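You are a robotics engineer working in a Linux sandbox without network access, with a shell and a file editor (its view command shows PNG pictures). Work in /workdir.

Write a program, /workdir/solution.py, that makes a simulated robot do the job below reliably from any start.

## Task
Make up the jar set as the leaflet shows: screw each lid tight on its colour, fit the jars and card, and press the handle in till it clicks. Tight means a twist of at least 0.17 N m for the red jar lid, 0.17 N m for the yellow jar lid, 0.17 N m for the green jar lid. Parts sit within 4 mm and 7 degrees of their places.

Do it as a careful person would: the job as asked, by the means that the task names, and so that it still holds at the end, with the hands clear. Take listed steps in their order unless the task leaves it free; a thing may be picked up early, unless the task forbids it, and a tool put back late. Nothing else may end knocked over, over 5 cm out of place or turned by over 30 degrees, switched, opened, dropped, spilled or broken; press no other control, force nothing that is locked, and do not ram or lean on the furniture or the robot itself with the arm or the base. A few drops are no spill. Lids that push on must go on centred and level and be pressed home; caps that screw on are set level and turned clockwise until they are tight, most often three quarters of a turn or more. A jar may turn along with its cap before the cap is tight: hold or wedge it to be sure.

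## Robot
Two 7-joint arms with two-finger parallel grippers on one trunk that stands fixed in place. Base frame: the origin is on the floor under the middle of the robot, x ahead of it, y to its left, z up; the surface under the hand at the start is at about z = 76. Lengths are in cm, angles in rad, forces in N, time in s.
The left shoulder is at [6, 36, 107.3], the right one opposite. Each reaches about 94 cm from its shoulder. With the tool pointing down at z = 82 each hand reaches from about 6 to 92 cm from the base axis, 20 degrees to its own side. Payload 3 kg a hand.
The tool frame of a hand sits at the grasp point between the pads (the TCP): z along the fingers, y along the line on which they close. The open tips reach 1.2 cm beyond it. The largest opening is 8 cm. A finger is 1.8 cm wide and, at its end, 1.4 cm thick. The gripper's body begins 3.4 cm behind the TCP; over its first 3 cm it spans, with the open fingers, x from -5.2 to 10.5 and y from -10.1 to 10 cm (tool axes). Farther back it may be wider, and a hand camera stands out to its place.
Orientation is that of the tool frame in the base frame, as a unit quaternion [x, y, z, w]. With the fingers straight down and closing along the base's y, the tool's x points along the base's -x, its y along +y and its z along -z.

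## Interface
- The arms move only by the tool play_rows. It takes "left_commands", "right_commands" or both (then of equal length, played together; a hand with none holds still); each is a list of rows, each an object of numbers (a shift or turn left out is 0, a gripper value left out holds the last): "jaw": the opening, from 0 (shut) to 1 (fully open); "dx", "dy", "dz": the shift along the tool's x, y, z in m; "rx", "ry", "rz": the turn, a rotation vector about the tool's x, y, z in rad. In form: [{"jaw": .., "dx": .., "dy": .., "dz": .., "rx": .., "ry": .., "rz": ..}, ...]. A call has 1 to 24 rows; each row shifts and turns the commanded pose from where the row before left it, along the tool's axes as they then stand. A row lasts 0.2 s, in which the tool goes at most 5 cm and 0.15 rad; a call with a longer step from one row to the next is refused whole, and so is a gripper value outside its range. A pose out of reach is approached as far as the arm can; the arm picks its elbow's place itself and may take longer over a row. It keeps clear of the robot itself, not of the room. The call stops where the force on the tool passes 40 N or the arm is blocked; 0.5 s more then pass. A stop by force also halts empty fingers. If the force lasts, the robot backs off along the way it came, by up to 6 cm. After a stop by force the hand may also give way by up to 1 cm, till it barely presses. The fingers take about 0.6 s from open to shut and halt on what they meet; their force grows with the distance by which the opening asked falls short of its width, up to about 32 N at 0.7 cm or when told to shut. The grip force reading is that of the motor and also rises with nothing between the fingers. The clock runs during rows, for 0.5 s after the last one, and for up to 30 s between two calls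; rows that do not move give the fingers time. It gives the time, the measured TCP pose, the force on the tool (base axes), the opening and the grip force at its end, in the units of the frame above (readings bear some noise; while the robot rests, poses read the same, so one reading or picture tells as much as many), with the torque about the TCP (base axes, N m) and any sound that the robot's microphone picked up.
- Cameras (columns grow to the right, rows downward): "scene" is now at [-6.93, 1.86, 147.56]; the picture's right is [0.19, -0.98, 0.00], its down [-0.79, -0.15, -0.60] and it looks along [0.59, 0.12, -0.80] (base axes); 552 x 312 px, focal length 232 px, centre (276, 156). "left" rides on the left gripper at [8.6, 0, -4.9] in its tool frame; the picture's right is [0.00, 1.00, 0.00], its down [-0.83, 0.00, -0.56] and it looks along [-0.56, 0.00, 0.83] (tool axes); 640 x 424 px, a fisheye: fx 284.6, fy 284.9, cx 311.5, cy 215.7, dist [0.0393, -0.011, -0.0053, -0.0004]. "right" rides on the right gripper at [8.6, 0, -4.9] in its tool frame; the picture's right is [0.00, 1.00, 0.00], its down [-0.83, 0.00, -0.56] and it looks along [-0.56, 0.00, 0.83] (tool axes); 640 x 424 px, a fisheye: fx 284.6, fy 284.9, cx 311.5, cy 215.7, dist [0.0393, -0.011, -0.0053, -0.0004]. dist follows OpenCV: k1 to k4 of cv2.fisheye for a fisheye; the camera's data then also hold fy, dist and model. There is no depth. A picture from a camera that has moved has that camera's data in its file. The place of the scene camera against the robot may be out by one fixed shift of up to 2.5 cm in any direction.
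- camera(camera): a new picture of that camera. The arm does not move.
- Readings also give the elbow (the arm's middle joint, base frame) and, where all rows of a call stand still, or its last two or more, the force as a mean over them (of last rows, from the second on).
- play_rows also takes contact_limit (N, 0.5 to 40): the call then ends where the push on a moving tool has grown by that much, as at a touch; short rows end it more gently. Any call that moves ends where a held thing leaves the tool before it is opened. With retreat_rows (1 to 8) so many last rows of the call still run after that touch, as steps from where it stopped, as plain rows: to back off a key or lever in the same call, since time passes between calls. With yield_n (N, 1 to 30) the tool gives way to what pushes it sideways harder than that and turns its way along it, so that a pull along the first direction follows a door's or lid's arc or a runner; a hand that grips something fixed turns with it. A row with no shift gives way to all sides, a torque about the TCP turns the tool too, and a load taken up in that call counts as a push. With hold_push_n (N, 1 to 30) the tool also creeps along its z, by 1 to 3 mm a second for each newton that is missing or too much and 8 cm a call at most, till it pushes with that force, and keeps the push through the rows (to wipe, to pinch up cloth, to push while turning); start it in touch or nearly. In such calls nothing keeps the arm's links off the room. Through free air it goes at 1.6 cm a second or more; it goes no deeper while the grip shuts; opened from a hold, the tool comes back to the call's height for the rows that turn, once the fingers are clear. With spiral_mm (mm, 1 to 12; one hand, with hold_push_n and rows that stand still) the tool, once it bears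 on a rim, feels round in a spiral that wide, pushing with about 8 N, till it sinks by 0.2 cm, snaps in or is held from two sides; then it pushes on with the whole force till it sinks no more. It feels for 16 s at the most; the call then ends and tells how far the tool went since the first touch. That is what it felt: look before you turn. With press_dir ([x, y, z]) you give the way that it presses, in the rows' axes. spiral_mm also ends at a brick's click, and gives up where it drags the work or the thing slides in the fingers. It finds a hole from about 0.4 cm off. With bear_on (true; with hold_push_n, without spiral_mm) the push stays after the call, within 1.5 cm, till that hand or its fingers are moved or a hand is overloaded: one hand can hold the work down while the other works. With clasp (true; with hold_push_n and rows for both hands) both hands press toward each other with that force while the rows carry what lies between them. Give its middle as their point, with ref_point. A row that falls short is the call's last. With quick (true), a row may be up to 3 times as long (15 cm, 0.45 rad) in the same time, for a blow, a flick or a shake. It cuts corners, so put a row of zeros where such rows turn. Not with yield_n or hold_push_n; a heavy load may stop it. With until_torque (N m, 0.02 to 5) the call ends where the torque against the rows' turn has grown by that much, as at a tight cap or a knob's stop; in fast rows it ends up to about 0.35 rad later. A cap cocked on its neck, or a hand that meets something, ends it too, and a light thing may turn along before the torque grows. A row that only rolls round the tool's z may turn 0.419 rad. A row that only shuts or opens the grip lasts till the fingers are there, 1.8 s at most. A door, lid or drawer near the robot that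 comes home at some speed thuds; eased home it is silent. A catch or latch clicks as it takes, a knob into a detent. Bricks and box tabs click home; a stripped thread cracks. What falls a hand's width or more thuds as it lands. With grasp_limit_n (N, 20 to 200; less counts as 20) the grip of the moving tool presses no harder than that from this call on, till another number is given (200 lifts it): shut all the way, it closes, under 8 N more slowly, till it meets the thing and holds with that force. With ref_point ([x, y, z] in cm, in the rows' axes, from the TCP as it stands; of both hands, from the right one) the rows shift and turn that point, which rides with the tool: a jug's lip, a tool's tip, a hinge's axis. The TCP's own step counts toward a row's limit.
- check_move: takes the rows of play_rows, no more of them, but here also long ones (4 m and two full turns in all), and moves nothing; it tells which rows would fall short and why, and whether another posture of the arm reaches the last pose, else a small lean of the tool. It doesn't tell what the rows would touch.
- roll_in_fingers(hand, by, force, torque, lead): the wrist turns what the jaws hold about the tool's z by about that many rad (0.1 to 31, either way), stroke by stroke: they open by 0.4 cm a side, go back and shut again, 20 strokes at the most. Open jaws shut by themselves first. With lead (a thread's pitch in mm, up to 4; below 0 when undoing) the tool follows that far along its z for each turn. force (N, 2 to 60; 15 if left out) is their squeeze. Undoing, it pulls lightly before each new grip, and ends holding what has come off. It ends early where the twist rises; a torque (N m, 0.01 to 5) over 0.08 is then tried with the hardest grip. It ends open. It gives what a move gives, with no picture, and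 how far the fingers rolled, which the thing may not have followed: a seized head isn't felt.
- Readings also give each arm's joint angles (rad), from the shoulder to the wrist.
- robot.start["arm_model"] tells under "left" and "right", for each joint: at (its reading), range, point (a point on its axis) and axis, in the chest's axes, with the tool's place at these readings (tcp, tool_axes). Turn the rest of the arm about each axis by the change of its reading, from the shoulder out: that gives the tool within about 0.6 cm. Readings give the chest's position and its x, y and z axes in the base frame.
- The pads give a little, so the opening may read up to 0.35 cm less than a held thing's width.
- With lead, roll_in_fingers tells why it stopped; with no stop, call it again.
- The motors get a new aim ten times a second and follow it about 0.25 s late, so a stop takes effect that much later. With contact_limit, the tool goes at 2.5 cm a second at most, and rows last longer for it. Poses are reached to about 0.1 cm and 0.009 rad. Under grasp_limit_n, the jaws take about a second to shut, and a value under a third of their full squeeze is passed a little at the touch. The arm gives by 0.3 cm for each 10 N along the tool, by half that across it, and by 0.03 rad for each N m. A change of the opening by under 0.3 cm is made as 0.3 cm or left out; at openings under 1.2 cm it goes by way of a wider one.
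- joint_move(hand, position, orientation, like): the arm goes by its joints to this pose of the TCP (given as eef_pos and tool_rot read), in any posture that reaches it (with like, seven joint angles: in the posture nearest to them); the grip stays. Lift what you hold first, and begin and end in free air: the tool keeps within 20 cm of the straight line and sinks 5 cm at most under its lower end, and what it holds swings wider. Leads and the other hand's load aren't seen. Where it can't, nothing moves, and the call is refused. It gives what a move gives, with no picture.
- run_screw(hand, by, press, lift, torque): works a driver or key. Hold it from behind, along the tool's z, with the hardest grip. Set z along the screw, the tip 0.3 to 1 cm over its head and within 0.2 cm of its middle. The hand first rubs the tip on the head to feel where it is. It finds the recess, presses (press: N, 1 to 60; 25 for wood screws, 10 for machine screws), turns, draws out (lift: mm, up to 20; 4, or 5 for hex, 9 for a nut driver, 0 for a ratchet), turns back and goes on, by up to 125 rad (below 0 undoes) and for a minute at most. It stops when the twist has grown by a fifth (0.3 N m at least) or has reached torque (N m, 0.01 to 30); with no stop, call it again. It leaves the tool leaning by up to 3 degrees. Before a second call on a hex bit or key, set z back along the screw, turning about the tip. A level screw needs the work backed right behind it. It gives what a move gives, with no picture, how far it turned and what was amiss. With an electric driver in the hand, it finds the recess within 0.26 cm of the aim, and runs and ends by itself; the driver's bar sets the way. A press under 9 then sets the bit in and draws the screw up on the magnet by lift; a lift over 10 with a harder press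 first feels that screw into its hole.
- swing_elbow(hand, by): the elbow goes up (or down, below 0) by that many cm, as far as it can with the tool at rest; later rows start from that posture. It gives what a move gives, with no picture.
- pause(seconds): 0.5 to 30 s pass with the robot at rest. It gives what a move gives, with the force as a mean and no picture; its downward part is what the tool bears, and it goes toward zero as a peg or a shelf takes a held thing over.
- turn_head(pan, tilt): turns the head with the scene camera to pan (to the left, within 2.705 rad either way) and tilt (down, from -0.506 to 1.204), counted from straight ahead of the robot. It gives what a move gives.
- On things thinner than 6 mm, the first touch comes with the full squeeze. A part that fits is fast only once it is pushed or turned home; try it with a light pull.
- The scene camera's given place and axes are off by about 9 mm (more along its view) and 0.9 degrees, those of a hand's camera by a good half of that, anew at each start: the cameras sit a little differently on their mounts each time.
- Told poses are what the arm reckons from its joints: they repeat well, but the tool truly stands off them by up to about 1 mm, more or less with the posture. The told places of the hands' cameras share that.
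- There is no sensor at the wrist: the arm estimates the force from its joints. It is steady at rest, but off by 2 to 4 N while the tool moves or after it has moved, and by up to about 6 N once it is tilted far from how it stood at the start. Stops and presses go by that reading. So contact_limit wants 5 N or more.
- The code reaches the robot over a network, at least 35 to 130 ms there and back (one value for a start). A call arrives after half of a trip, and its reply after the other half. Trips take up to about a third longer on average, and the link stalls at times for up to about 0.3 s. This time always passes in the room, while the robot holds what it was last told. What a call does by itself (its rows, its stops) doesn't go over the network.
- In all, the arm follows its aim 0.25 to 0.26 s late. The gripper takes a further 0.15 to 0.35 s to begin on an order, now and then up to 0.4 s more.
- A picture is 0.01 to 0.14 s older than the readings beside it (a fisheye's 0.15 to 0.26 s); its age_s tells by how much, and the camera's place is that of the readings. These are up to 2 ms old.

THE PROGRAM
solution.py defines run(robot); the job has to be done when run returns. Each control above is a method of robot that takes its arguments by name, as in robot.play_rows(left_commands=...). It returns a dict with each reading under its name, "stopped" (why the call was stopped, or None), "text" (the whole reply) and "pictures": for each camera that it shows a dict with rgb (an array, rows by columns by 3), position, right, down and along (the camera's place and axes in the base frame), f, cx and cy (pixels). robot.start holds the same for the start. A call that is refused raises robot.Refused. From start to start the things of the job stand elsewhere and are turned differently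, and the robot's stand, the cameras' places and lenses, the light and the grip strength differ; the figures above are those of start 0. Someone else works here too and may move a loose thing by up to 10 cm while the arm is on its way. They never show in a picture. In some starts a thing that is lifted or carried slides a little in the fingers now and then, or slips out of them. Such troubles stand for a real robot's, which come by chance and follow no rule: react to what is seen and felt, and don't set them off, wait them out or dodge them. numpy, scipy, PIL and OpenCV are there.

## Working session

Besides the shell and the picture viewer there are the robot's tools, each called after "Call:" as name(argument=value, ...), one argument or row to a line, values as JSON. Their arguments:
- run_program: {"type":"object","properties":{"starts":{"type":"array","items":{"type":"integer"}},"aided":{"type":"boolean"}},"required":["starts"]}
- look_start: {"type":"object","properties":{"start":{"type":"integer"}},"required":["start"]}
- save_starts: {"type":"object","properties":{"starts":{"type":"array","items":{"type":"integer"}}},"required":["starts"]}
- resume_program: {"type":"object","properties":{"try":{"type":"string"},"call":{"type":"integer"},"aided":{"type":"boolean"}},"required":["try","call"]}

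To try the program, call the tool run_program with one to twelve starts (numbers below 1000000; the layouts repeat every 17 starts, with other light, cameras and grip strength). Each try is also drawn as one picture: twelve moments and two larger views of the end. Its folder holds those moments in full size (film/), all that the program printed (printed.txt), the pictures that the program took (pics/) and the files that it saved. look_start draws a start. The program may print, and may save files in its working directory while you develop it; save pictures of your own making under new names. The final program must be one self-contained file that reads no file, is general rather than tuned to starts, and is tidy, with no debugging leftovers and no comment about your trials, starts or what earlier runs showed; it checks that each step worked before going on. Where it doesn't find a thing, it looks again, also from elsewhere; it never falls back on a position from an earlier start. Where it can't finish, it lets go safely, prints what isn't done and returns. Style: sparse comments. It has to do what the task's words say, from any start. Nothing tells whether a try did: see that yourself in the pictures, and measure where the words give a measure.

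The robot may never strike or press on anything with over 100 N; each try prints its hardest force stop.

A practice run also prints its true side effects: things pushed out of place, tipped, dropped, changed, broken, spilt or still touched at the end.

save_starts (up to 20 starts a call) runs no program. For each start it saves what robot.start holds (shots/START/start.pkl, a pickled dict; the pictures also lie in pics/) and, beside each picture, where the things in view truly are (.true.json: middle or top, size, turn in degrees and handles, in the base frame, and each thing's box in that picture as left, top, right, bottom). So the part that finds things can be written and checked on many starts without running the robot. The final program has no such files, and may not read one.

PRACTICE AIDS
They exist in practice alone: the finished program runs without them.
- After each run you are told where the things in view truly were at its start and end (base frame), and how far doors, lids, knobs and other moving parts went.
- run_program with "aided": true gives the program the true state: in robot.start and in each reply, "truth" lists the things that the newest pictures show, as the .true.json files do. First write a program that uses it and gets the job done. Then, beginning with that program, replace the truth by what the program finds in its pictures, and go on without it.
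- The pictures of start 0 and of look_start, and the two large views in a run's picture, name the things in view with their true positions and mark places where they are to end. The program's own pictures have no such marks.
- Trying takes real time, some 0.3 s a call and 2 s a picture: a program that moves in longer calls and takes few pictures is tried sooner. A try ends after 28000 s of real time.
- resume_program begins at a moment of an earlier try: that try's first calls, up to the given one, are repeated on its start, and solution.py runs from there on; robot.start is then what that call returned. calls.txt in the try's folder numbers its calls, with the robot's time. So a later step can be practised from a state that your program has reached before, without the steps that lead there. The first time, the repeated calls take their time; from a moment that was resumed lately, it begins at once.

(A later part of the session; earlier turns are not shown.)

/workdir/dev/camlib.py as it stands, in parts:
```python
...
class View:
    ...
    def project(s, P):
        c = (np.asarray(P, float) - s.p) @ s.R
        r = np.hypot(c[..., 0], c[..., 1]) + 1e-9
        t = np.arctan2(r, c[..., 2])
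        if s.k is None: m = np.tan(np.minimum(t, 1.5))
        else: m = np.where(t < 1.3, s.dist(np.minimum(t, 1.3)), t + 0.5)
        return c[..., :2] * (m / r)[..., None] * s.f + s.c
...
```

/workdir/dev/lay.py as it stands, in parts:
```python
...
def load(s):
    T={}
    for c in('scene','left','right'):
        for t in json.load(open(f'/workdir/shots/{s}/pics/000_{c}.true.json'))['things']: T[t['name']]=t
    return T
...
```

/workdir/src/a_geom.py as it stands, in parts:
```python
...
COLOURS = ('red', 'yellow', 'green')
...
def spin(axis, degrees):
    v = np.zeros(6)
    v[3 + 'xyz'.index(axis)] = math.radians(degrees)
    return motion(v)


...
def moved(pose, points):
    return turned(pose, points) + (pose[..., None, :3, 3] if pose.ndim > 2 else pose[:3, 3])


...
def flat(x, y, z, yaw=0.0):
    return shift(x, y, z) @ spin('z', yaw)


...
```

View /workdir/tmp/a.png

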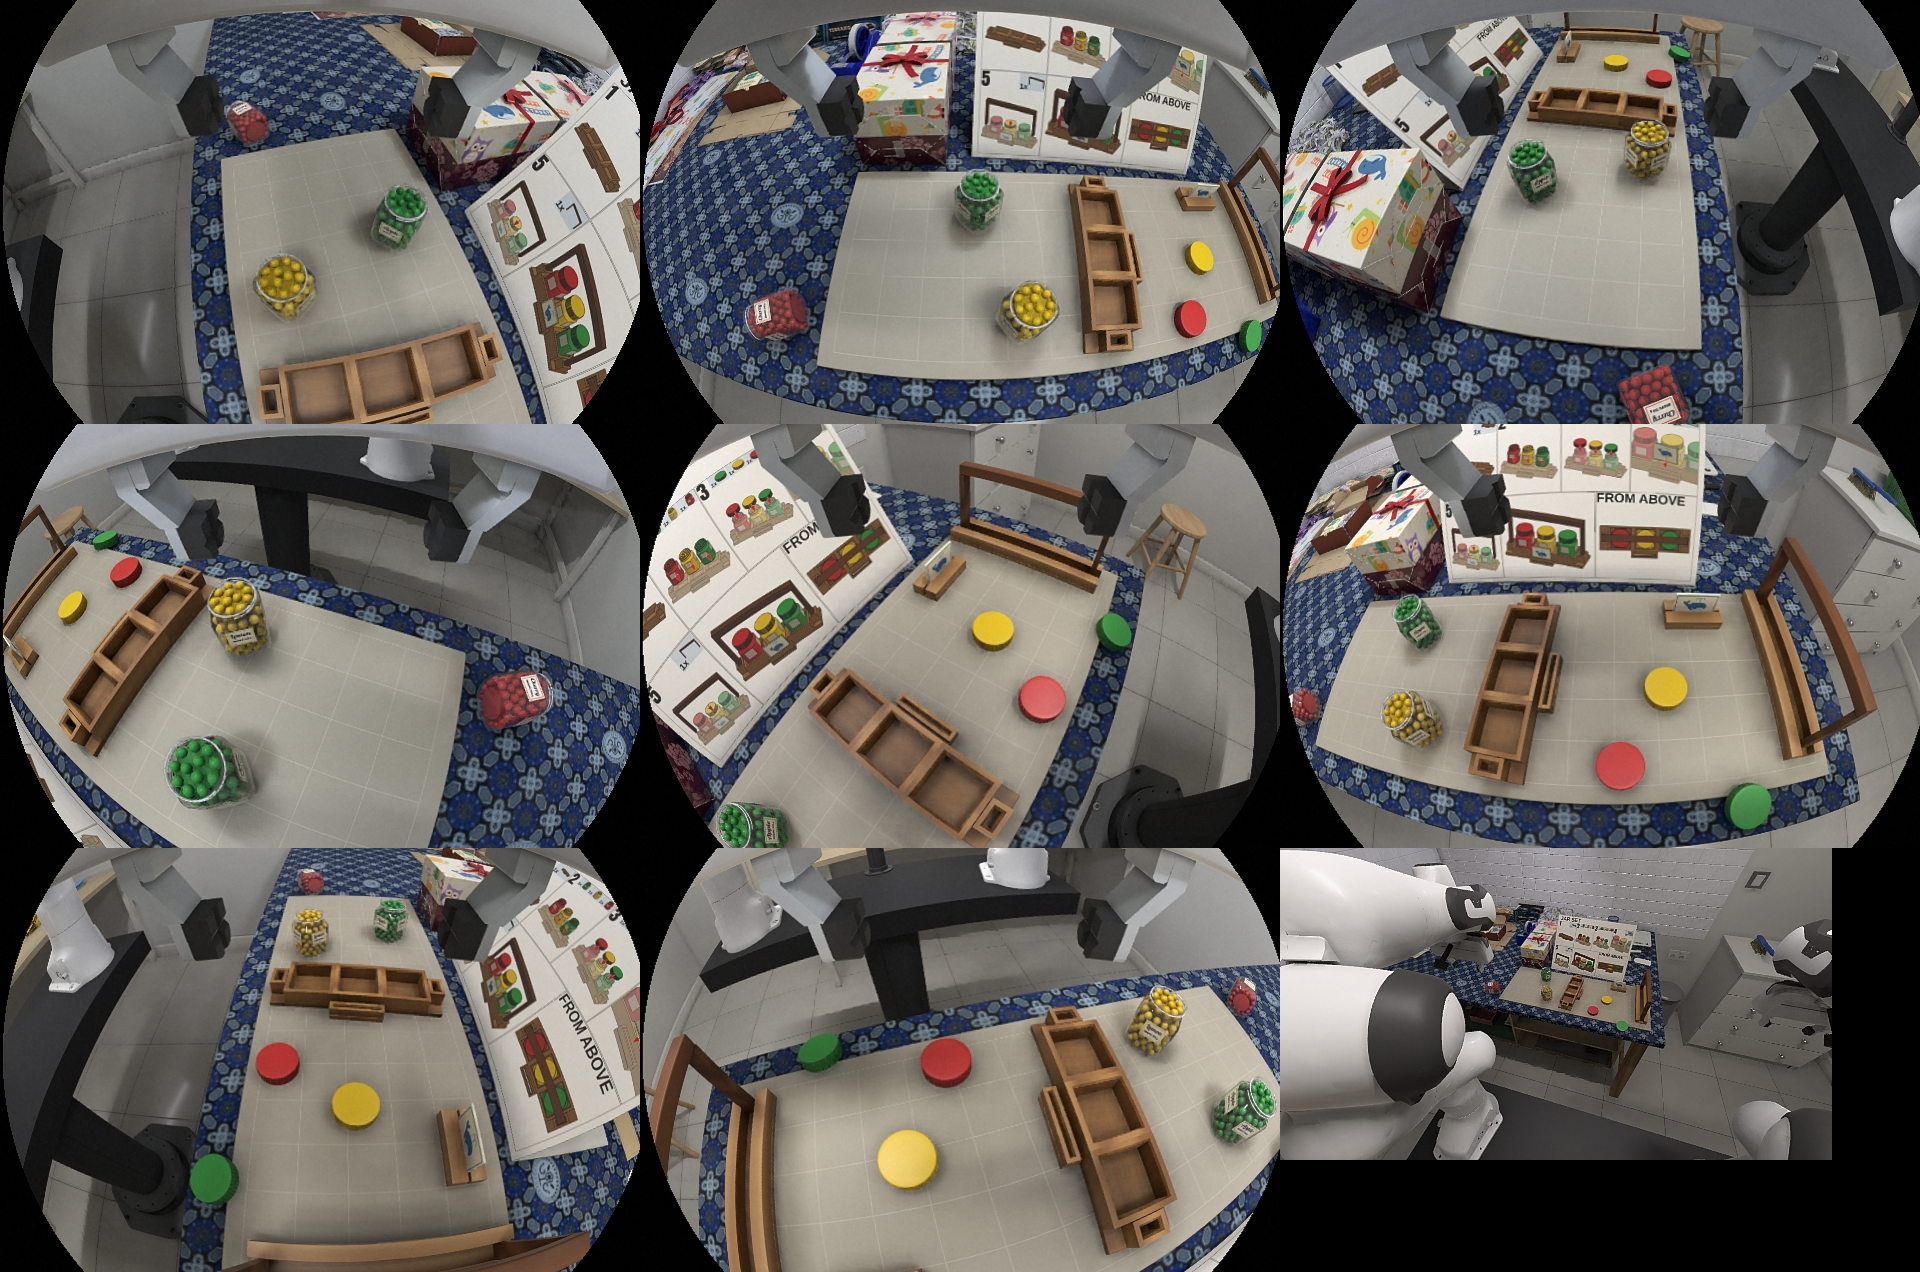

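Call:
run_program(
  starts=[0,2,3,4,6,7,8,9,10,11,12,13],
  aided=true,
)

```text
start 0: the program ran to its end; ended at 36 s after 20 calls; force stops 0; side effects: none; picture: runs/016_start0/film.png
truly, at the start (base frame, cm): wooden jar carrier middle [53.3, 7.9, 78.4], turned -90.0 degrees; red sweet jar middle [52.3, 28.0, 80.5], turned -107.0 degrees; yellow sweet jar middle [42.7, 1.1, 80.5], turned 119.0 degrees; green sweet jar middle [36.5, 39.6, 80.5], turned -97.0 degrees; whale card middle [59.8, -13.1, 79.7], turned -90.0 degrees; red jar lid middle [52.0, -12.6, 77.7], turned 91.0 degrees; yellow jar lid middle [41.6, 9.5, 77.7], turned 118.0 degrees; green jar lid middle [34.5, -5.5, 77.4], turned 179.0 degrees; carrying handle middle [51.3, -24.6, 83.8], turned 0.0 degrees; gift with a red bow middle [76.0, 35.7, 85.9], turned -89.0 degrees; handle holder middle [51.3, -24.6, 77.9], turned 0.0 degrees; slotted block middle [59.8, -13.1, 77.7], turned -90.0 degrees; beige work board middle [50.3, 7.9, 76.4], turned -90.0 degrees; leaflet middle [76.5, -0.9, 89.3], turned -89.0 degrees; maroon gift middle [76.1, 35.9, 79.2], turned -91.0 degrees
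truly, at the end (base frame, cm): wooden jar carrier middle [53.3, 7.9, 78.4], turned -90.0 degrees; red sweet jar middle [52.3, 28.0, 80.5], turned -107.0 degrees; yellow sweet jar middle [42.7, 1.1, 80.5], turned 119.0 degrees; green sweet jar middle [36.5, 39.6, 80.5], turned -97.0 degrees; whale card middle [59.8, -13.1, 79.7], turned -90.0 degrees; red jar lid middle [52.0, -12.6, 77.7], turned 91.0 degrees; yellow jar lid middle [41.6, 9.5, 77.7], turned 118.0 degrees; green jar lid middle [34.5, -5.5, 77.4], turned 179.0 degrees; carrying handle middle [51.3, -24.6, 83.8], turned 0.0 degrees; handle holder middle [51.3, -24.6, 77.9], turned 0.0 degrees

start 2: the program ran to its end; ended at 37 s after 20 calls; force stops 0; side effects: none; picture: runs/016_start2/film.png
truly, at the start (base frame, cm): wooden jar carrier middle [68.7, 9.3, 78.4], turned -90.0 degrees; red sweet jar middle [66.9, 33.0, 80.5], turned -155.0 degrees; yellow sweet jar middle [52.9, 27.6, 80.5], turned -63.0 degrees; green sweet jar middle [76.5, 33.8, 80.5], turned -63.0 degrees; whale card middle [75.1, -11.8, 79.7], turned -90.0 degrees; red jar lid middle [57.1, 3.5, 77.7], turned -50.0 degrees; yellow jar lid middle [49.4, 2.7, 77.3], turned -6.0 degrees; green jar lid middle [50.3, -14.9, 77.5], turned -86.0 degrees; carrying handle middle [66.6, -23.2, 83.8], turned 0.0 degrees; handle holder middle [66.6, -23.2, 77.9], turned 0.0 degrees; beige work board middle [65.6, 9.3, 76.4], turned -90.0 degrees; slotted block middle [75.1, -11.8, 77.7], turned -90.0 degrees; gift with a red bow middle [91.0, 40.7, 85.9], turned -89.0 degrees
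truly, at the end (base frame, cm): wooden jar carrier middle [68.7, 9.3, 78.4], turned -90.0 degrees; red sweet jar middle [66.9, 33.0, 80.5], turned -155.0 degrees; yellow sweet jar middle [52.9, 27.6, 80.5], turned -63.0 degrees; green sweet jar middle [76.5, 33.8, 80.5], turned -63.0 degrees; whale card middle [75.1, -11.8, 79.7], turned -90.0 degrees; red jar lid middle [57.1, 3.5, 77.7], turned -50.0 degrees; yellow jar lid middle [49.4, 2.7, 77.3], turned -6.0 degrees; green jar lid middle [50.3, -14.9, 77.5], turned -86.0 degrees; carrying handle middle [66.6, -23.2, 83.8], turned 0.0 degrees

start 3: the program ran to its end; ended at 38 s after 20 calls; force stops 0; side effects: none; picture: runs/016_start3/film.png
truly, at the start (base frame, cm): wooden jar carrier middle [46.0, 17.8, 78.4], turned 167.0 degrees; red sweet jar middle [37.4, 40.8, 80.5], turned 87.0 degrees; yellow sweet jar middle [42.4, 33.2, 80.5], turned 75.0 degrees; green sweet jar middle [57.9, 40.2, 80.5], turned 50.0 degrees; whale card middle [59.1, -3.7, 79.7], turned -90.0 degrees; red jar lid middle [34.3, 1.4, 77.5], turned 42.0 degrees; yellow jar lid middle [55.7, 29.3, 77.7], turned 32.0 degrees; green jar lid middle [46.7, -0.2, 77.7], turned -101.0 degrees; carrying handle middle [50.5, -15.1, 83.8], turned 0.0 degrees; handle holder middle [50.5, -15.1, 77.9], turned 0.0 degrees; slotted block middle [59.1, -3.7, 77.7], turned -90.0 degrees; beige work board middle [49.8, 17.4, 76.4], turned -90.0 degrees; leaflet middle [76.3, 11.7, 89.3], turned -89.0 degrees; gift with a red bow middle [76.0, 45.7, 85.9], turned -89.0 degrees; maroon gift middle [76.1, 45.9, 79.2], turned -90.0 degrees
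truly, at the end (base frame, cm): wooden jar carrier middle [46.0, 17.8, 78.4], turned 167.0 degrees; red sweet jar middle [37.4, 40.8, 80.5], turned 87.0 degrees; yellow sweet jar middle [42.4, 33.2, 80.5], turned 75.0 degrees; green sweet jar middle [57.9, 40.2, 80.5], turned 50.0 degrees; whale card middle [59.1, -3.7, 79.7], turned -90.0 degrees; red jar lid middle [34.3, 1.4, 77.5], turned 42.0 degrees; yellow jar lid middle [55.7, 29.3, 77.7], turned 32.0 degrees; green jar lid middle [46.7, -0.2, 77.7], turned -101.0 degrees; carrying handle middle [50.5, -15.1, 83.8], turned 0.0 degrees; handle holder middle [50.5, -15.1, 77.9], turned 0.0 degrees

start 4: the program ran to its end; ended at 38 s after 20 calls; force stops 0; side effects: none; picture: runs/016_start4/film.png
truly, at the start (base frame, cm): wooden jar carrier middle [68.1, 15.6, 78.4], turned -89.0 degrees; red sweet jar middle [64.4, 45.6, 80.5], turned 16.0 degrees; yellow sweet jar middle [52.0, 9.7, 80.5], turned 101.0 degrees; green sweet jar middle [53.6, 25.9, 80.5], turned 74.0 degrees; whale card middle [74.9, -5.2, 79.7], turned -89.0 degrees; red jar lid middle [53.4, -9.0, 77.7], turned 98.0 degrees; yellow jar lid middle [68.5, -1.9, 77.7], turned 13.0 degrees; green jar lid middle [59.2, -1.4, 77.7], turned -71.0 degrees; carrying handle middle [66.6, -16.9, 83.8], turned 1.0 degrees; handle holder middle [66.6, -16.9, 77.9], turned 1.0 degrees; beige work board middle [65.0, 15.6, 76.4], turned -89.0 degrees; slotted block middle [74.9, -5.2, 77.7], turned -89.0 degrees; gift with a red bow middle [91.0, 45.7, 85.9], turned -89.0 degrees
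truly, at the end (base frame, cm): wooden jar carrier middle [68.1, 15.6, 78.4], turned -89.0 degrees; red sweet jar middle [64.4, 45.6, 80.5], turned 16.0 degrees; yellow sweet jar middle [52.0, 9.7, 80.5], turned 101.0 degrees; green sweet jar middle [53.6, 25.9, 80.5], turned 74.0 degrees; whale card middle [74.9, -5.2, 79.7], turned -89.0 degrees; red jar lid middle [53.4, -9.0, 77.7], turned 98.0 degrees; yellow jar lid middle [68.5, -1.9, 77.7], turned 13.0 degrees; green jar lid middle [59.2, -1.4, 77.7], turned -71.0 degrees; carrying handle middle [66.6, -16.9, 83.8], turned 1.0 degrees

start 6: the program ran to its end; ended at 36 s after 20 calls; force stops 0; side effects: none; picture: runs/016_start6/film.png
truly, at the start (base frame, cm): wooden jar carrier middle [51.0, 10.4, 78.4], turned -11.0 degrees; red sweet jar middle [54.2, 30.3, 80.5], turned -97.0 degrees; yellow sweet jar middle [64.4, 35.2, 80.5], turned 125.0 degrees; green sweet jar middle [60.8, 49.9, 80.5], turned -168.0 degrees; whale card middle [64.7, -7.9, 79.7], turned -90.0 degrees; red jar lid middle [46.1, -12.2, 77.7], turned 92.0 degrees; yellow jar lid middle [39.4, -2.4, 77.4], turned -66.0 degrees; green jar lid middle [51.7, -0.9, 77.7], turned 87.0 degrees; carrying handle middle [56.1, -19.3, 83.8], turned 0.0 degrees; handle holder middle [56.1, -19.3, 77.9], turned 0.0 degrees; slotted block middle [64.7, -7.9, 77.7], turned -90.0 degrees; beige work board middle [55.3, 13.2, 76.4], turned -90.0 degrees; leaflet middle [82.5, 5.8, 89.3], turned -91.0 degrees; gift with a red bow middle [81.0, 40.7, 85.9], turned -89.0 degrees
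truly, at the end (base frame, cm): wooden jar carrier middle [51.0, 10.4, 78.4], turned -11.0 degrees; red sweet jar middle [54.2, 30.3, 80.5], turned -97.0 degrees; yellow sweet jar middle [64.4, 35.2, 80.5], turned 125.0 degrees; green sweet jar middle [60.8, 49.9, 80.5], turned -168.0 degrees; whale card middle [64.7, -7.9, 79.7], turned -90.0 degrees; red jar lid middle [46.1, -12.2, 77.7], turned 92.0 degrees; yellow jar lid middle [39.4, -2.4, 77.4], turned -66.0 degrees; green jar lid middle [51.7, -0.9, 77.7], turned 87.0 degrees; carrying handle middle [56.1, -19.3, 83.8], turned 0.0 degrees; handle holder middle [56.1, -19.3, 77.9], turned 0.0 degrees

start 7: the program ran to its end; ended at 37 s after 20 calls; force stops 0; side effects: none; picture: runs/016_start7/film.png
truly, at the start (base frame, cm): wooden jar carrier middle [56.2, 13.9, 78.4], turned 90.0 degrees; red sweet jar middle [52.8, 40.8, 80.5], turned -45.0 degrees; yellow sweet jar middle [38.6, 22.8, 80.1], turned -117.0 degrees; green sweet jar middle [43.2, 35.3, 80.5], turned -37.0 degrees; whale card middle [65.0, -15.0, 79.7], turned -90.0 degrees; red jar lid middle [55.6, -15.0, 77.7], turned 26.0 degrees; yellow jar lid middle [41.7, 12.3, 77.7], turned 132.0 degrees; green jar lid middle [47.2, -1.4, 77.7], turned -167.0 degrees; carrying handle middle [56.5, -26.5, 83.8], turned 0.0 degrees; handle holder middle [56.5, -26.5, 77.9], turned 0.0 degrees; slotted block middle [65.0, -15.0, 77.7], turned -90.0 degrees; beige work board middle [55.5, 6.0, 76.4], turned -90.0 degrees; leaflet middle [82.1, 2.8, 89.3], turned -92.0 degrees; gift with a red bow middle [81.0, 35.7, 85.9], turned -89.0 degrees
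truly, at the end (base frame, cm): wooden jar carrier middle [56.2, 13.9, 78.4], turned 90.0 degrees; red sweet jar middle [52.8, 40.8, 80.5], turned -45.0 degrees; yellow sweet jar middle [38.6, 22.8, 80.1], turned -117.0 degrees; green sweet jar middle [43.2, 35.3, 80.5], turned -37.0 degrees; whale card middle [65.0, -15.0, 79.7], turned -90.0 degrees; red jar lid middle [55.6, -15.0, 77.7], turned 26.0 degrees; yellow jar lid middle [41.7, 12.3, 77.7], turned 132.0 degrees; green jar lid middle [47.2, -1.4, 77.7], turned -167.0 degrees; carrying handle middle [56.5, -26.5, 83.8], turned 0.0 degrees; handle holder middle [56.5, -26.5, 77.9], turned 0.0 degrees

start 8: the program ran to its end; ended at 37 s after 20 calls; force stops 0; side effects: none; picture: runs/016_start8/film.png
truly, at the start (base frame, cm): wooden jar carrier middle [73.0, 4.7, 78.4], turned -90.0 degrees; red sweet jar middle [69.9, 37.7, 80.5], turned 18.0 degrees; yellow sweet jar middle [75.5, 25.5, 80.5], turned 175.0 degrees; green sweet jar middle [63.5, 16.7, 80.5], turned -85.0 degrees; whale card middle [79.4, -16.3, 79.7], turned -90.0 degrees; red jar lid middle [56.7, -19.9, 77.7], turned 1.0 degrees; yellow jar lid middle [56.3, 4.3, 77.7], turned 113.0 degrees; green jar lid middle [62.5, -7.5, 77.7], turned 91.0 degrees; carrying handle middle [70.9, -27.8, 83.8], turned 0.0 degrees; handle holder middle [70.9, -27.8, 77.9], turned 0.0 degrees; slotted block middle [79.4, -16.3, 77.7], turned -90.0 degrees; beige work board middle [69.9, 4.7, 76.4], turned -90.0 degrees
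truly, at the end (base frame, cm): wooden jar carrier middle [73.0, 4.7, 78.4], turned -90.0 degrees; red sweet jar middle [69.9, 37.7, 80.5], turned 18.0 degrees; yellow sweet jar middle [75.5, 25.5, 80.5], turned 175.0 degrees; green sweet jar middle [63.5, 16.7, 80.5], turned -85.0 degrees; whale card middle [79.4, -16.3, 79.7], turned -90.0 degrees; red jar lid middle [56.7, -19.9, 77.7], turned 1.0 degrees; yellow jar lid middle [56.3, 4.3, 77.7], turned 113.0 degrees; green jar lid middle [62.5, -7.5, 77.7], turned 91.0 degrees; carrying handle middle [70.9, -27.8, 83.8], turned 0.0 degrees

start 9: the program ran to its end; ended at 37 s after 20 calls; force stops 0; side effects: none; picture: runs/016_start9/film.png
truly, at the start (base frame, cm): wooden jar carrier middle [73.4, 6.2, 78.4], turned -91.0 degrees; red sweet jar middle [59.0, 13.0, 80.5], turned 8.0 degrees; yellow sweet jar middle [59.0, 39.2, 80.5], turned -65.0 degrees; green sweet jar middle [82.0, 39.1, 80.5], turned -157.0 degrees; whale card middle [79.6, -14.9, 79.7], turned -91.0 degrees; red jar lid middle [54.6, -1.6, 77.4], turned 18.0 degrees; yellow jar lid middle [64.6, -1.4, 77.7], turned 97.0 degrees; green jar lid middle [60.9, -12.9, 77.7], turned -125.0 degrees; carrying handle middle [71.0, -26.3, 83.8], turned -1.0 degrees; handle holder middle [71.0, -26.3, 77.9], turned -1.0 degrees; slotted block middle [79.6, -14.9, 77.7], turned -91.0 degrees; beige work board middle [70.3, 6.2, 76.4], turned -91.0 degrees
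truly, at the end (base frame, cm): wooden jar carrier middle [73.4, 6.2, 78.4], turned -91.0 degrees; red sweet jar middle [59.0, 13.0, 80.5], turned 8.0 degrees; yellow sweet jar middle [59.0, 39.2, 80.5], turned -65.0 degrees; green sweet jar middle [82.0, 39.1, 80.5], turned -157.0 degrees; whale card middle [79.6, -14.9, 79.7], turned -91.0 degrees; red jar lid middle [54.6, -1.6, 77.4], turned 18.0 degrees; yellow jar lid middle [64.6, -1.4, 77.7], turned 97.0 degrees; green jar lid middle [60.9, -12.9, 77.7], turned -125.0 degrees; carrying handle middle [71.0, -26.3, 83.8], turned -1.0 degrees

start 10: the program ran to its end; ended at 37 s after 20 calls; force stops 0; side effects: none; picture: runs/016_start10/film.png
truly, at the start (base frame, cm): wooden jar carrier middle [61.4, 6.4, 78.4], turned -180.0 degrees; red sweet jar middle [68.6, 28.7, 80.5], turned -157.0 degrees; yellow sweet jar middle [44.6, 28.6, 80.3], turned 143.0 degrees; green sweet jar middle [52.9, 47.2, 80.5], turned 164.0 degrees; whale card middle [70.0, -10.0, 79.7], turned -90.0 degrees; red jar lid middle [47.6, -5.9, 77.7], turned -39.0 degrees; yellow jar lid middle [43.9, 3.9, 77.3], turned 13.0 degrees; green jar lid middle [60.5, -12.5, 77.7], turned 35.0 degrees; carrying handle middle [61.5, -21.5, 83.8], turned 0.0 degrees; handle holder middle [61.5, -21.5, 77.9], turned 0.0 degrees; slotted block middle [70.0, -10.0, 77.7], turned -90.0 degrees; gift with a red bow middle [86.0, 40.7, 85.9], turned -89.0 degrees; beige work board middle [60.5, 11.0, 76.4], turned -90.0 degrees; maroon gift middle [86.1, 40.9, 79.2], turned -91.0 degrees; leaflet middle [87.5, 6.0, 89.3], turned -90.0 degrees
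truly, at the end (base frame, cm): wooden jar carrier middle [61.4, 6.4, 78.4], turned -180.0 degrees; red sweet jar middle [68.6, 28.7, 80.5], turned -157.0 degrees; yellow sweet jar middle [44.6, 28.6, 80.3], turned 143.0 degrees; green sweet jar middle [52.9, 47.2, 80.5], turned 164.0 degrees; whale card middle [70.0, -10.0, 79.7], turned -90.0 degrees; red jar lid middle [47.6, -5.9, 77.7], turned -39.0 degrees; yellow jar lid middle [43.9, 3.9, 77.3], turned 13.0 degrees; green jar lid middle [60.5, -12.5, 77.7], turned 35.0 degrees; carrying handle middle [61.5, -21.5, 83.8], turned 0.0 degrees; handle holder middle [61.5, -21.5, 77.9], turned 0.0 degrees

start 11: the program ran to its end; ended at 36 s after 20 calls; force stops 0; side effects: none; picture: runs/016_start11/film.png
truly, at the start (base frame, cm): wooden jar carrier middle [66.0, 20.5, 78.4], turned 66.0 degrees; red sweet jar middle [63.3, 37.7, 80.5], turned -166.0 degrees; yellow sweet jar middle [64.6, 47.9, 80.5], turned 6.0 degrees; green sweet jar middle [47.5, 25.4, 80.5], turned 165.0 degrees; whale card middle [70.0, -10.0, 79.7], turned -90.0 degrees; red jar lid middle [62.2, -1.9, 77.7], turned -32.0 degrees; yellow jar lid middle [52.9, 1.9, 77.7], turned 161.0 degrees; green jar lid middle [44.6, -8.6, 77.4], turned 14.0 degrees; carrying handle middle [61.5, -21.5, 83.8], turned 0.0 degrees; handle holder middle [61.5, -21.5, 77.9], turned 0.0 degrees; slotted block middle [70.0, -10.0, 77.7], turned -90.0 degrees; leaflet middle [86.9, 3.9, 89.3], turned -91.0 degrees; beige work board middle [60.5, 11.0, 76.4], turned -90.0 degrees
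truly, at the end (base frame, cm): wooden jar carrier middle [66.0, 20.5, 78.4], turned 66.0 degrees; red sweet jar middle [63.3, 37.7, 80.5], turned -166.0 degrees; yellow sweet jar middle [64.6, 47.9, 80.5], turned 6.0 degrees; green sweet jar middle [47.5, 25.4, 80.5], turned 165.0 degrees; whale card middle [70.0, -10.0, 79.7], turned -90.0 degrees; red jar lid middle [62.2, -1.9, 77.7], turned -32.0 degrees; yellow jar lid middle [52.9, 1.9, 77.7], turned 161.0 degrees; green jar lid middle [44.6, -8.6, 77.4], turned 14.0 degrees; carrying handle middle [61.5, -21.5, 83.8], turned 0.0 degrees; handle holder middle [61.5, -21.5, 77.9], turned 0.0 degrees

start 12: the program ran to its end; ended at 37 s after 20 calls; force stops 0; side effects: none; picture: runs/016_start12/film.png
truly, at the start (base frame, cm): wooden jar carrier middle [57.8, 3.4, 78.4], turned -90.0 degrees; red sweet jar middle [45.4, 37.8, 80.5], turned -172.0 degrees; yellow sweet jar middle [59.7, 22.3, 80.5], turned 63.0 degrees; green sweet jar middle [42.0, 30.3, 80.5], turned 81.0 degrees; whale card middle [64.2, -17.6, 79.7], turned -90.0 degrees; red jar lid middle [52.1, -21.4, 77.7], turned -160.0 degrees; yellow jar lid middle [41.6, -12.5, 77.7], turned 92.0 degrees; green jar lid middle [46.3, -1.9, 77.7], turned 96.0 degrees; carrying handle middle [55.7, -29.1, 83.8], turned 0.0 degrees; handle holder middle [55.7, -29.1, 77.9], turned 0.0 degrees; beige work board middle [54.7, 3.4, 76.4], turned -90.0 degrees; slotted block middle [64.2, -17.6, 77.7], turned -90.0 degrees; leaflet middle [82.3, 2.9, 89.3], turned -87.0 degrees; gift with a red bow middle [81.0, 35.7, 85.9], turned -89.0 degrees; maroon gift middle [81.1, 35.9, 79.2], turned -90.0 degrees; gift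 tag middle [97.0, -28.0, 76.0], turned -99.0 degrees
truly, at the end (base frame, cm): wooden jar carrier middle [57.8, 3.4, 78.4], turned -90.0 degrees; red sweet jar middle [45.4, 37.8, 80.5], turned -172.0 degrees; yellow sweet jar middle [59.7, 22.3, 80.5], turned 63.0 degrees; green sweet jar middle [42.0, 30.3, 80.5], turned 81.0 degrees; whale card middle [64.2, -17.6, 79.7], turned -90.0 degrees; red jar lid middle [52.1, -21.4, 77.7], turned -160.0 degrees; yellow jar lid middle [41.6, -12.5, 77.7], turned 92.0 degrees; green jar lid middle [46.3, -1.9, 77.7], turned 96.0 degrees; carrying handle middle [55.7, -29.1, 83.8], turned 0.0 degrees; handle holder middle [55.7, -29.1, 77.9], turned 0.0 degrees

start 13: the program ran to its end; ended at 37 s after 20 calls; force stops 0; side effects: none; picture: runs/016_start13/film.png
truly, at the start (base frame, cm): wooden jar carrier middle [63.6, 6.0, 78.4], turned -90.0 degrees; red sweet jar middle [72.2, 22.8, 80.5], turned 105.0 degrees; yellow sweet jar middle [52.4, 4.4, 80.5], turned 157.0 degrees; green sweet jar middle [44.1, 25.7, 80.2], turned -77.0 degrees; whale card middle [70.0, -15.0, 79.7], turned -90.0 degrees; red jar lid middle [44.1, 0.0, 77.3], turned -133.0 degrees; yellow jar lid middle [47.5, 13.7, 77.7], turned 39.0 degrees; green jar lid middle [49.0, -8.1, 77.7], turned 7.0 degrees; carrying handle middle [61.5, -26.5, 83.8], turned 0.0 degrees; beige work board middle [60.5, 6.0, 76.4], turned -90.0 degrees; handle holder middle [61.5, -26.5, 77.9], turned 0.0 degrees; slotted block middle [70.0, -15.0, 77.7], turned -90.0 degrees; gift with a red bow middle [86.0, 35.7, 85.9], turned -89.0 degrees; leaflet middle [87.5, 1.0, 89.3], turned -90.0 degrees; maroon gift middle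 [86.1, 35.9, 79.2], turned -91.0 degrees
truly, at the end (base frame, cm): wooden jar carrier middle [63.6, 6.0, 78.4], turned -90.0 degrees; red sweet jar middle [72.2, 22.8, 80.5], turned 105.0 degrees; yellow sweet jar middle [52.4, 4.4, 80.5], turned 157.0 degrees; green sweet jar middle [44.1, 25.7, 80.2], turned -77.0 degrees; whale card middle [70.0, -15.0, 79.7], turned -90.0 degrees; red jar lid middle [44.1, 0.0, 77.3], turned -133.0 degrees; yellow jar lid middle [47.5, 13.7, 77.7], turned 39.0 degrees; green jar lid middle [49.0, -8.1, 77.7], turned 7.0 degrees; carrying handle middle [61.5, -26.5, 83.8], turned 0.0 degrees; handle holder middle [61.5, -26.5, 77.9], turned 0.0 degrees
```

```bash
cd /workdir; cat > dev/rect.py <<'E'
import sys; sys.path.insert(0,'/workdir/dev'); sys.path.insert(0,'/workdir/src')
from camlib import *
from a_geom import *
def rect(v,T,ax,off,ur,vr,res=0.015,gain=1.3):
    us=np.arange(ur[0],ur[1],res); vs=np.arange(vr[1],vr[0],-res)
    L=np.zeros((len(vs),len(us),3)); L[...,ax[0]]=us[None]; L[...,ax[1]]=vs[:,None]; L[...,3-ax[0]-ax[1]]=off
    uv=v.project(moved(T,L)).astype(np.float32)
    im=cv2.remap(v.rgb,uv[...,0],uv[...,1],cv2.INTER_CUBIC); im=np.clip(im*gain,0,255).astype(np.uint8)
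    for u in np.arange(np.ceil(ur[0]*2),ur[1]*2)/2:
        for w in np.arange(np.ceil(vr[0]*2),vr[1]*2)/2:
            c=int(round((u-ur[0])/res)); r=int(round((vr[1]-w)/res)); k=2 if u%1==0 and w%1==0 else 1
            im[max(r-k+1,0):r+k,max(c-k+1,0):c+k]=(0,0,255)
        if u%1==0: cv2.putText(im,'%d'%u,(c-5,12),0,0.45,(0,0,255))
    for w in np.arange(np.ceil(vr[0]),vr[1]): cv2.putText(im,'%d'%w,(0,int((vr[1]-w)/res)+4),0,0.45,(0,0,255))
    return im
def save(rows,f='/workdir/tmp/a.png'):
    R=[]
    for r in rows:
        h=max(i.shape[0] for i in r); R.append(np.hstack([np.pad(i,((0,h-i.shape[0]),(0,4),(0,0))) for i in r]))
    w=max(r.shape[1] for r in R); cv2.imwrite(f,np.vstack([np.pad(r,((0,4),(0,w-r.shape[1]),(0,0))) for r in R])[...,::-1])
E
cat > tmp/m.py <<'E'
import sys; sys.path.insert(0,'dev')
from rect import *
C=pickle.load(open('tmp/cal004.pkl','rb'))
S=pickle.load(open('runs/004_start0/snaps.pkl','rb'))
print([(i,s['tag']) for i,s in enumerate(S)])
S5=pickle.load(open('runs/006_start0/snaps.pkl','rb')); print([(i,s['tag'],s['cam']) for i,s in enumerate(S5)])
V=[View(s,C[s['cam']][:6]) for s in S]
def face(v,T):
    return max((T@spin('z',k*90) for k in range(4)),key=lambda A:-(v.p-A[:3,3])@A[:3,1])
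J=flat(52.3,28.0,76.9,-107)
r1=[rect(V[i],face(V[i],J),(0,2),-2.55,(-3.5,3.5),(-0.5,8)) for i in (9,10,11,12)]
r2=[rect(V[i],face(V[i],J),(0,1),7.3,(-3.5,3.5),(-3.5,3.5)) for i in (9,10,11,12)]
save([r1,r2])
E
python3 tmp/m.py
```

```text
[(0, 'cal'), (1, 'cal'), (2, 'cal'), (3, 'cal'), (4, 'cal'), (5, 'cal'), (6, 'cal'), (7, 'cal'), (8, 'cal'), (9, 'jar'), (10, 'jar'), (11, 'jar'), (12, 'jar'), (13, 'carrier'), (14, 'carrier'), (15, 'carrier'), (16, 'carrier'), (17, 'carrier'), (18, 'r'), (19, 'r'), (20, 'r'), (21, 'r'), (22, 'r'), (23, 'r'), (24, 'r'), (25, 'r'), (26, 'r'), (27, 'r'), (28, 'r'), (29, 'r'), (30, 'r'), (31, 'r'), (32, 'r')]
[(0, 'hover', 'left'), (1, 'in', 'left'), (2, 'after', 'left'), (3, 'lidhover', 'left'), (4, 'lidon', 'left'), (5, 'end', 'left')]
```

View /workdir/tmp/a.png

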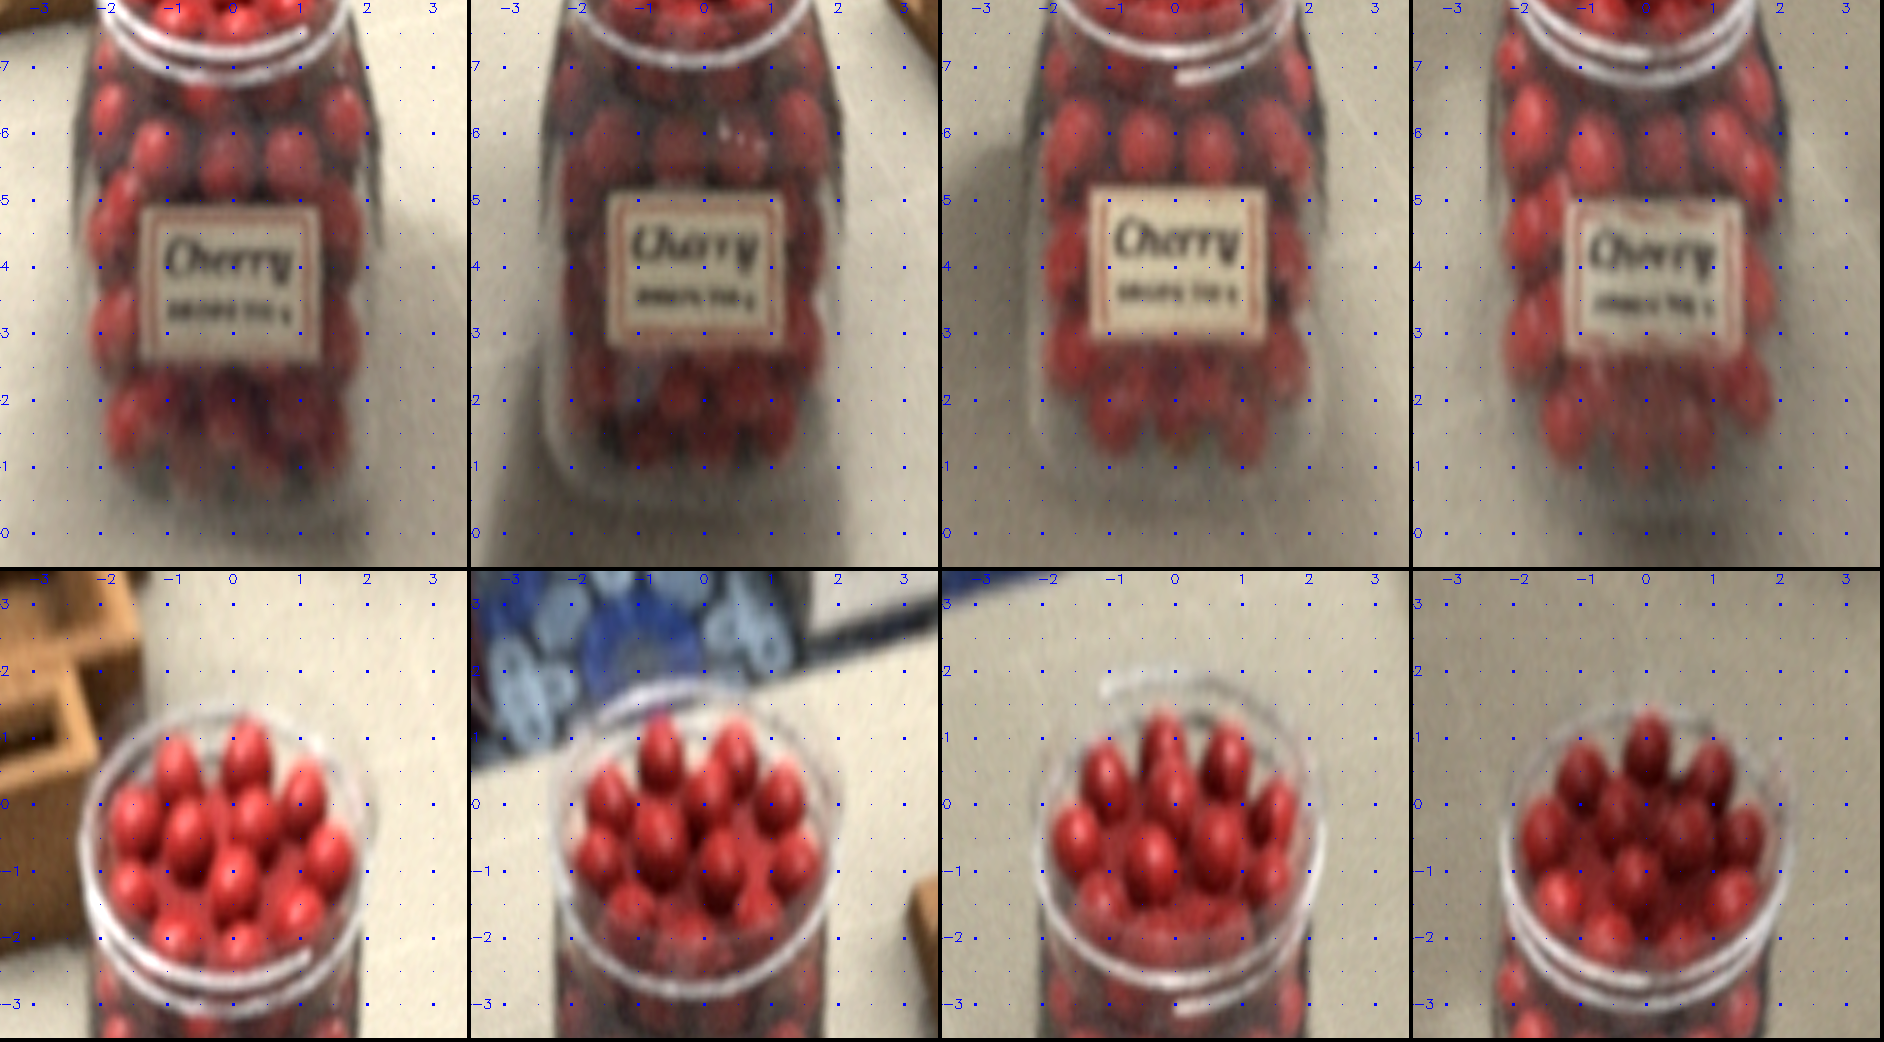

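```bash
cd /workdir; cat > dev/data.py <<'E'
import sys, glob, os, pickle, json, numpy as np, cv2
def load(run):
    """list of (name, kwargs, reply) with pictures filled in"""
    d = run if os.path.isdir(run) else '/workdir/runs/' + run
    log = pickle.load(open(d + '/log.pkl', 'rb'))
    files = sorted((f for f in glob.glob(d + '/pics/*.png') if not os.path.basename(f).startswith('000_')), key=lambda f: int(os.path.basename(f).split('_')[0]))
    k = 0
    for name, kw, o in log:
        for c, p in o['pictures'].items():
            if name == 'start': f = d + f'/pics/000_{c}.png'
            else: f = files[k]; k += 1; assert c in f, (f, c)
            p['file'] = f
    return log
def pic(p):
    p = dict(p); p['rgb'] = cv2.imread(p['file'])[..., ::-1].copy(); return p
def surveys():
    return sorted(glob.glob('/workdir/runs/01[56]_start*'), key=lambda s: int(s.split('start')[1]))
def truths(log):
    T = {}
    for _, _, o in log:
        for t in o.get('truth') or []: T[t['name']] = t
    return T
E
cat > tmp/m.py <<'E'
import sys; sys.path.insert(0,'dev'); sys.path.insert(0,'src')
from data import *; from camlib import View; from a_geom import *
log=load(surveys()[0]); print([k for k in log[3][2] if k!='text'], log[3][0], log[3][2]['text'][:300])
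rng=np.random.default_rng(0); D={}
for r in surveys():
    log=load(r); T=truths(log); B=T['beige work board']['centre']
    for n,kw,o in log:
        if n!='camera' or kw['camera']=='scene': continue
        v=View(pic(o['pictures'][kw['camera']])); im=cv2.GaussianBlur(v.rgb.astype(np.float32),(0,0),0.8)
        def get(P):
            uv=v.project(P); ok=(np.hypot(uv[:,0]-312,uv[:,1]-216)<290)&(uv[:,1]>3)&(uv[:,1]<285)
            uv=uv[ok].round().astype(int); return im[uv[:,1],uv[:,0]]
        U=lambda n,h: rng.uniform(-1,1,(n,3))*h
        b=get(U(2000,[13,35,0])+[B[0],B[1],76.9])
        if len(b)<200: continue
        w=np.median(b,0); D.setdefault('rawboard',[]).append(w[None])
        add=lambda k,P: D.setdefault(k,[]).append(get(P)/w)
        add('board',U(100,[13,35,0])+[B[0],B[1],76.9]); add('cloth',U(100,[13,6,0])+[B[0],B[1]+45,76])
        for c in COLOURS:
            add(c+'lid',U(30,[.9,.9,0.5])+T[c+' jar lid']['centre']); add(c+'jar',U(60,[1.2,1.2,2.2])+T[c+' sweet jar']['centre'])
        t=T['wooden jar carrier']; add('wood',moved(flat(*t['centre'],t['yaw']),U(100,[9,2,0.5])+[0,1,0]))
        t=T['carrying handle']; add('handle',moved(flat(*t['centre'],t['yaw']),U(60,[10,0,0])+[0,0,5.7]))
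W=np.vstack(D.pop('rawboard')); print('board',np.percentile(W,[0,50,100],axis=0).round(), np.percentile(W/W[:,1:2],[0,50,100],axis=0).round(2))
img=np.full((520,1480,3),255,np.uint8)
col=dict(board=(150,150,150),cloth=(0,0,255),redlid=(255,0,0),redjar=(150,0,80),yellowlid=(255,220,0),yellowjar=(140,140,0),greenlid=(0,220,0),greenjar=(0,110,90),wood=(255,130,0),handle=(0,0,0))
for k,a in D.items():
    a=np.vstack(a).astype(np.float32); h=cv2.cvtColor(a[None],cv2.COLOR_RGB2HSV)[0]; h[:,0]=(h[:,0]+60)%360-60
    print('%-10s'%k,*[np.percentile(h[:,i],[3,15,50,85,97]).round(2 if i else 0) for i in range(3)])
    for x in h[rng.permutation(len(h))[:2500]]:
        if x[0]<180: cv2.circle(img,(int((x[0]+60)*4),int(510-x[1]*500)),1,col[k],-1)
        if -20<x[0]<70 and x[1]>.3: cv2.circle(img,(int(1000+(x[0]+20)*5),int(510-x[2]*330)),1,col[k],-1)
cv2.imwrite('tmp/a.png',img[...,::-1])
E
python3 tmp/m.py
```

```text
['stopped', 'taken', 'truth', 'pictures'] camera taken
board [[115. 103.  81.]
 [160. 151. 133.]
 [251. 227. 192.]] [[0.99 1.   0.78]
 [1.08 1.   0.86]
 [1.17 1.   0.95]]
board      [ -2.  28. 197. 223. 247.] [0.   0.01 0.04 0.38 0.65] [0.41 0.72 1.02 1.19 1.33]
cloth      [ -4. 215. 218. 226. 227.] [0.16 0.31 0.39 0.61 0.69] [0.34 0.48 0.68 0.94 1.2 ]
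redlid     [-10.  -5.  -2.  -1.   0.] [0.42 0.55 0.66 0.7  0.72] [0.84 1.03 1.18 1.3  1.37]
redjar     [-41. -14.  -4.   2. 270.] [0.03 0.11 0.4  0.66 0.73] [0.4  0.54 0.78 1.01 1.21]
yellowlid  [49. 51. 52. 54. 68.] [0.46 0.58 0.73 0.8  0.83] [1.12 1.24 1.41 1.51 1.59]
yellowjar  [ 35.  44.  48.  51. 184.] [0.02 0.11 0.46 0.76 0.86] [0.43 0.58 0.84 1.08 1.28]
greenlid   [129. 132. 134. 137. 140.] [0.44 0.49 0.56 0.6  0.61] [0.65 0.82 1.02 1.11 1.16]
greenjar   [ 44. 130. 136. 159. 200.] [0.04 0.13 0.32 0.56 0.62] [0.34 0.46 0.64 0.87 1.04]
wood       [15. 23. 27. 29. 30.] [0.17 0.26 0.38 0.51 0.71] [0.3  0.49 0.79 0.96 1.12]
handle     [16. 19. 21. 23. 24.] [0.33 0.39 0.45 0.5  0.52] [0.43 0.45 0.62 0.77 0.84]
```

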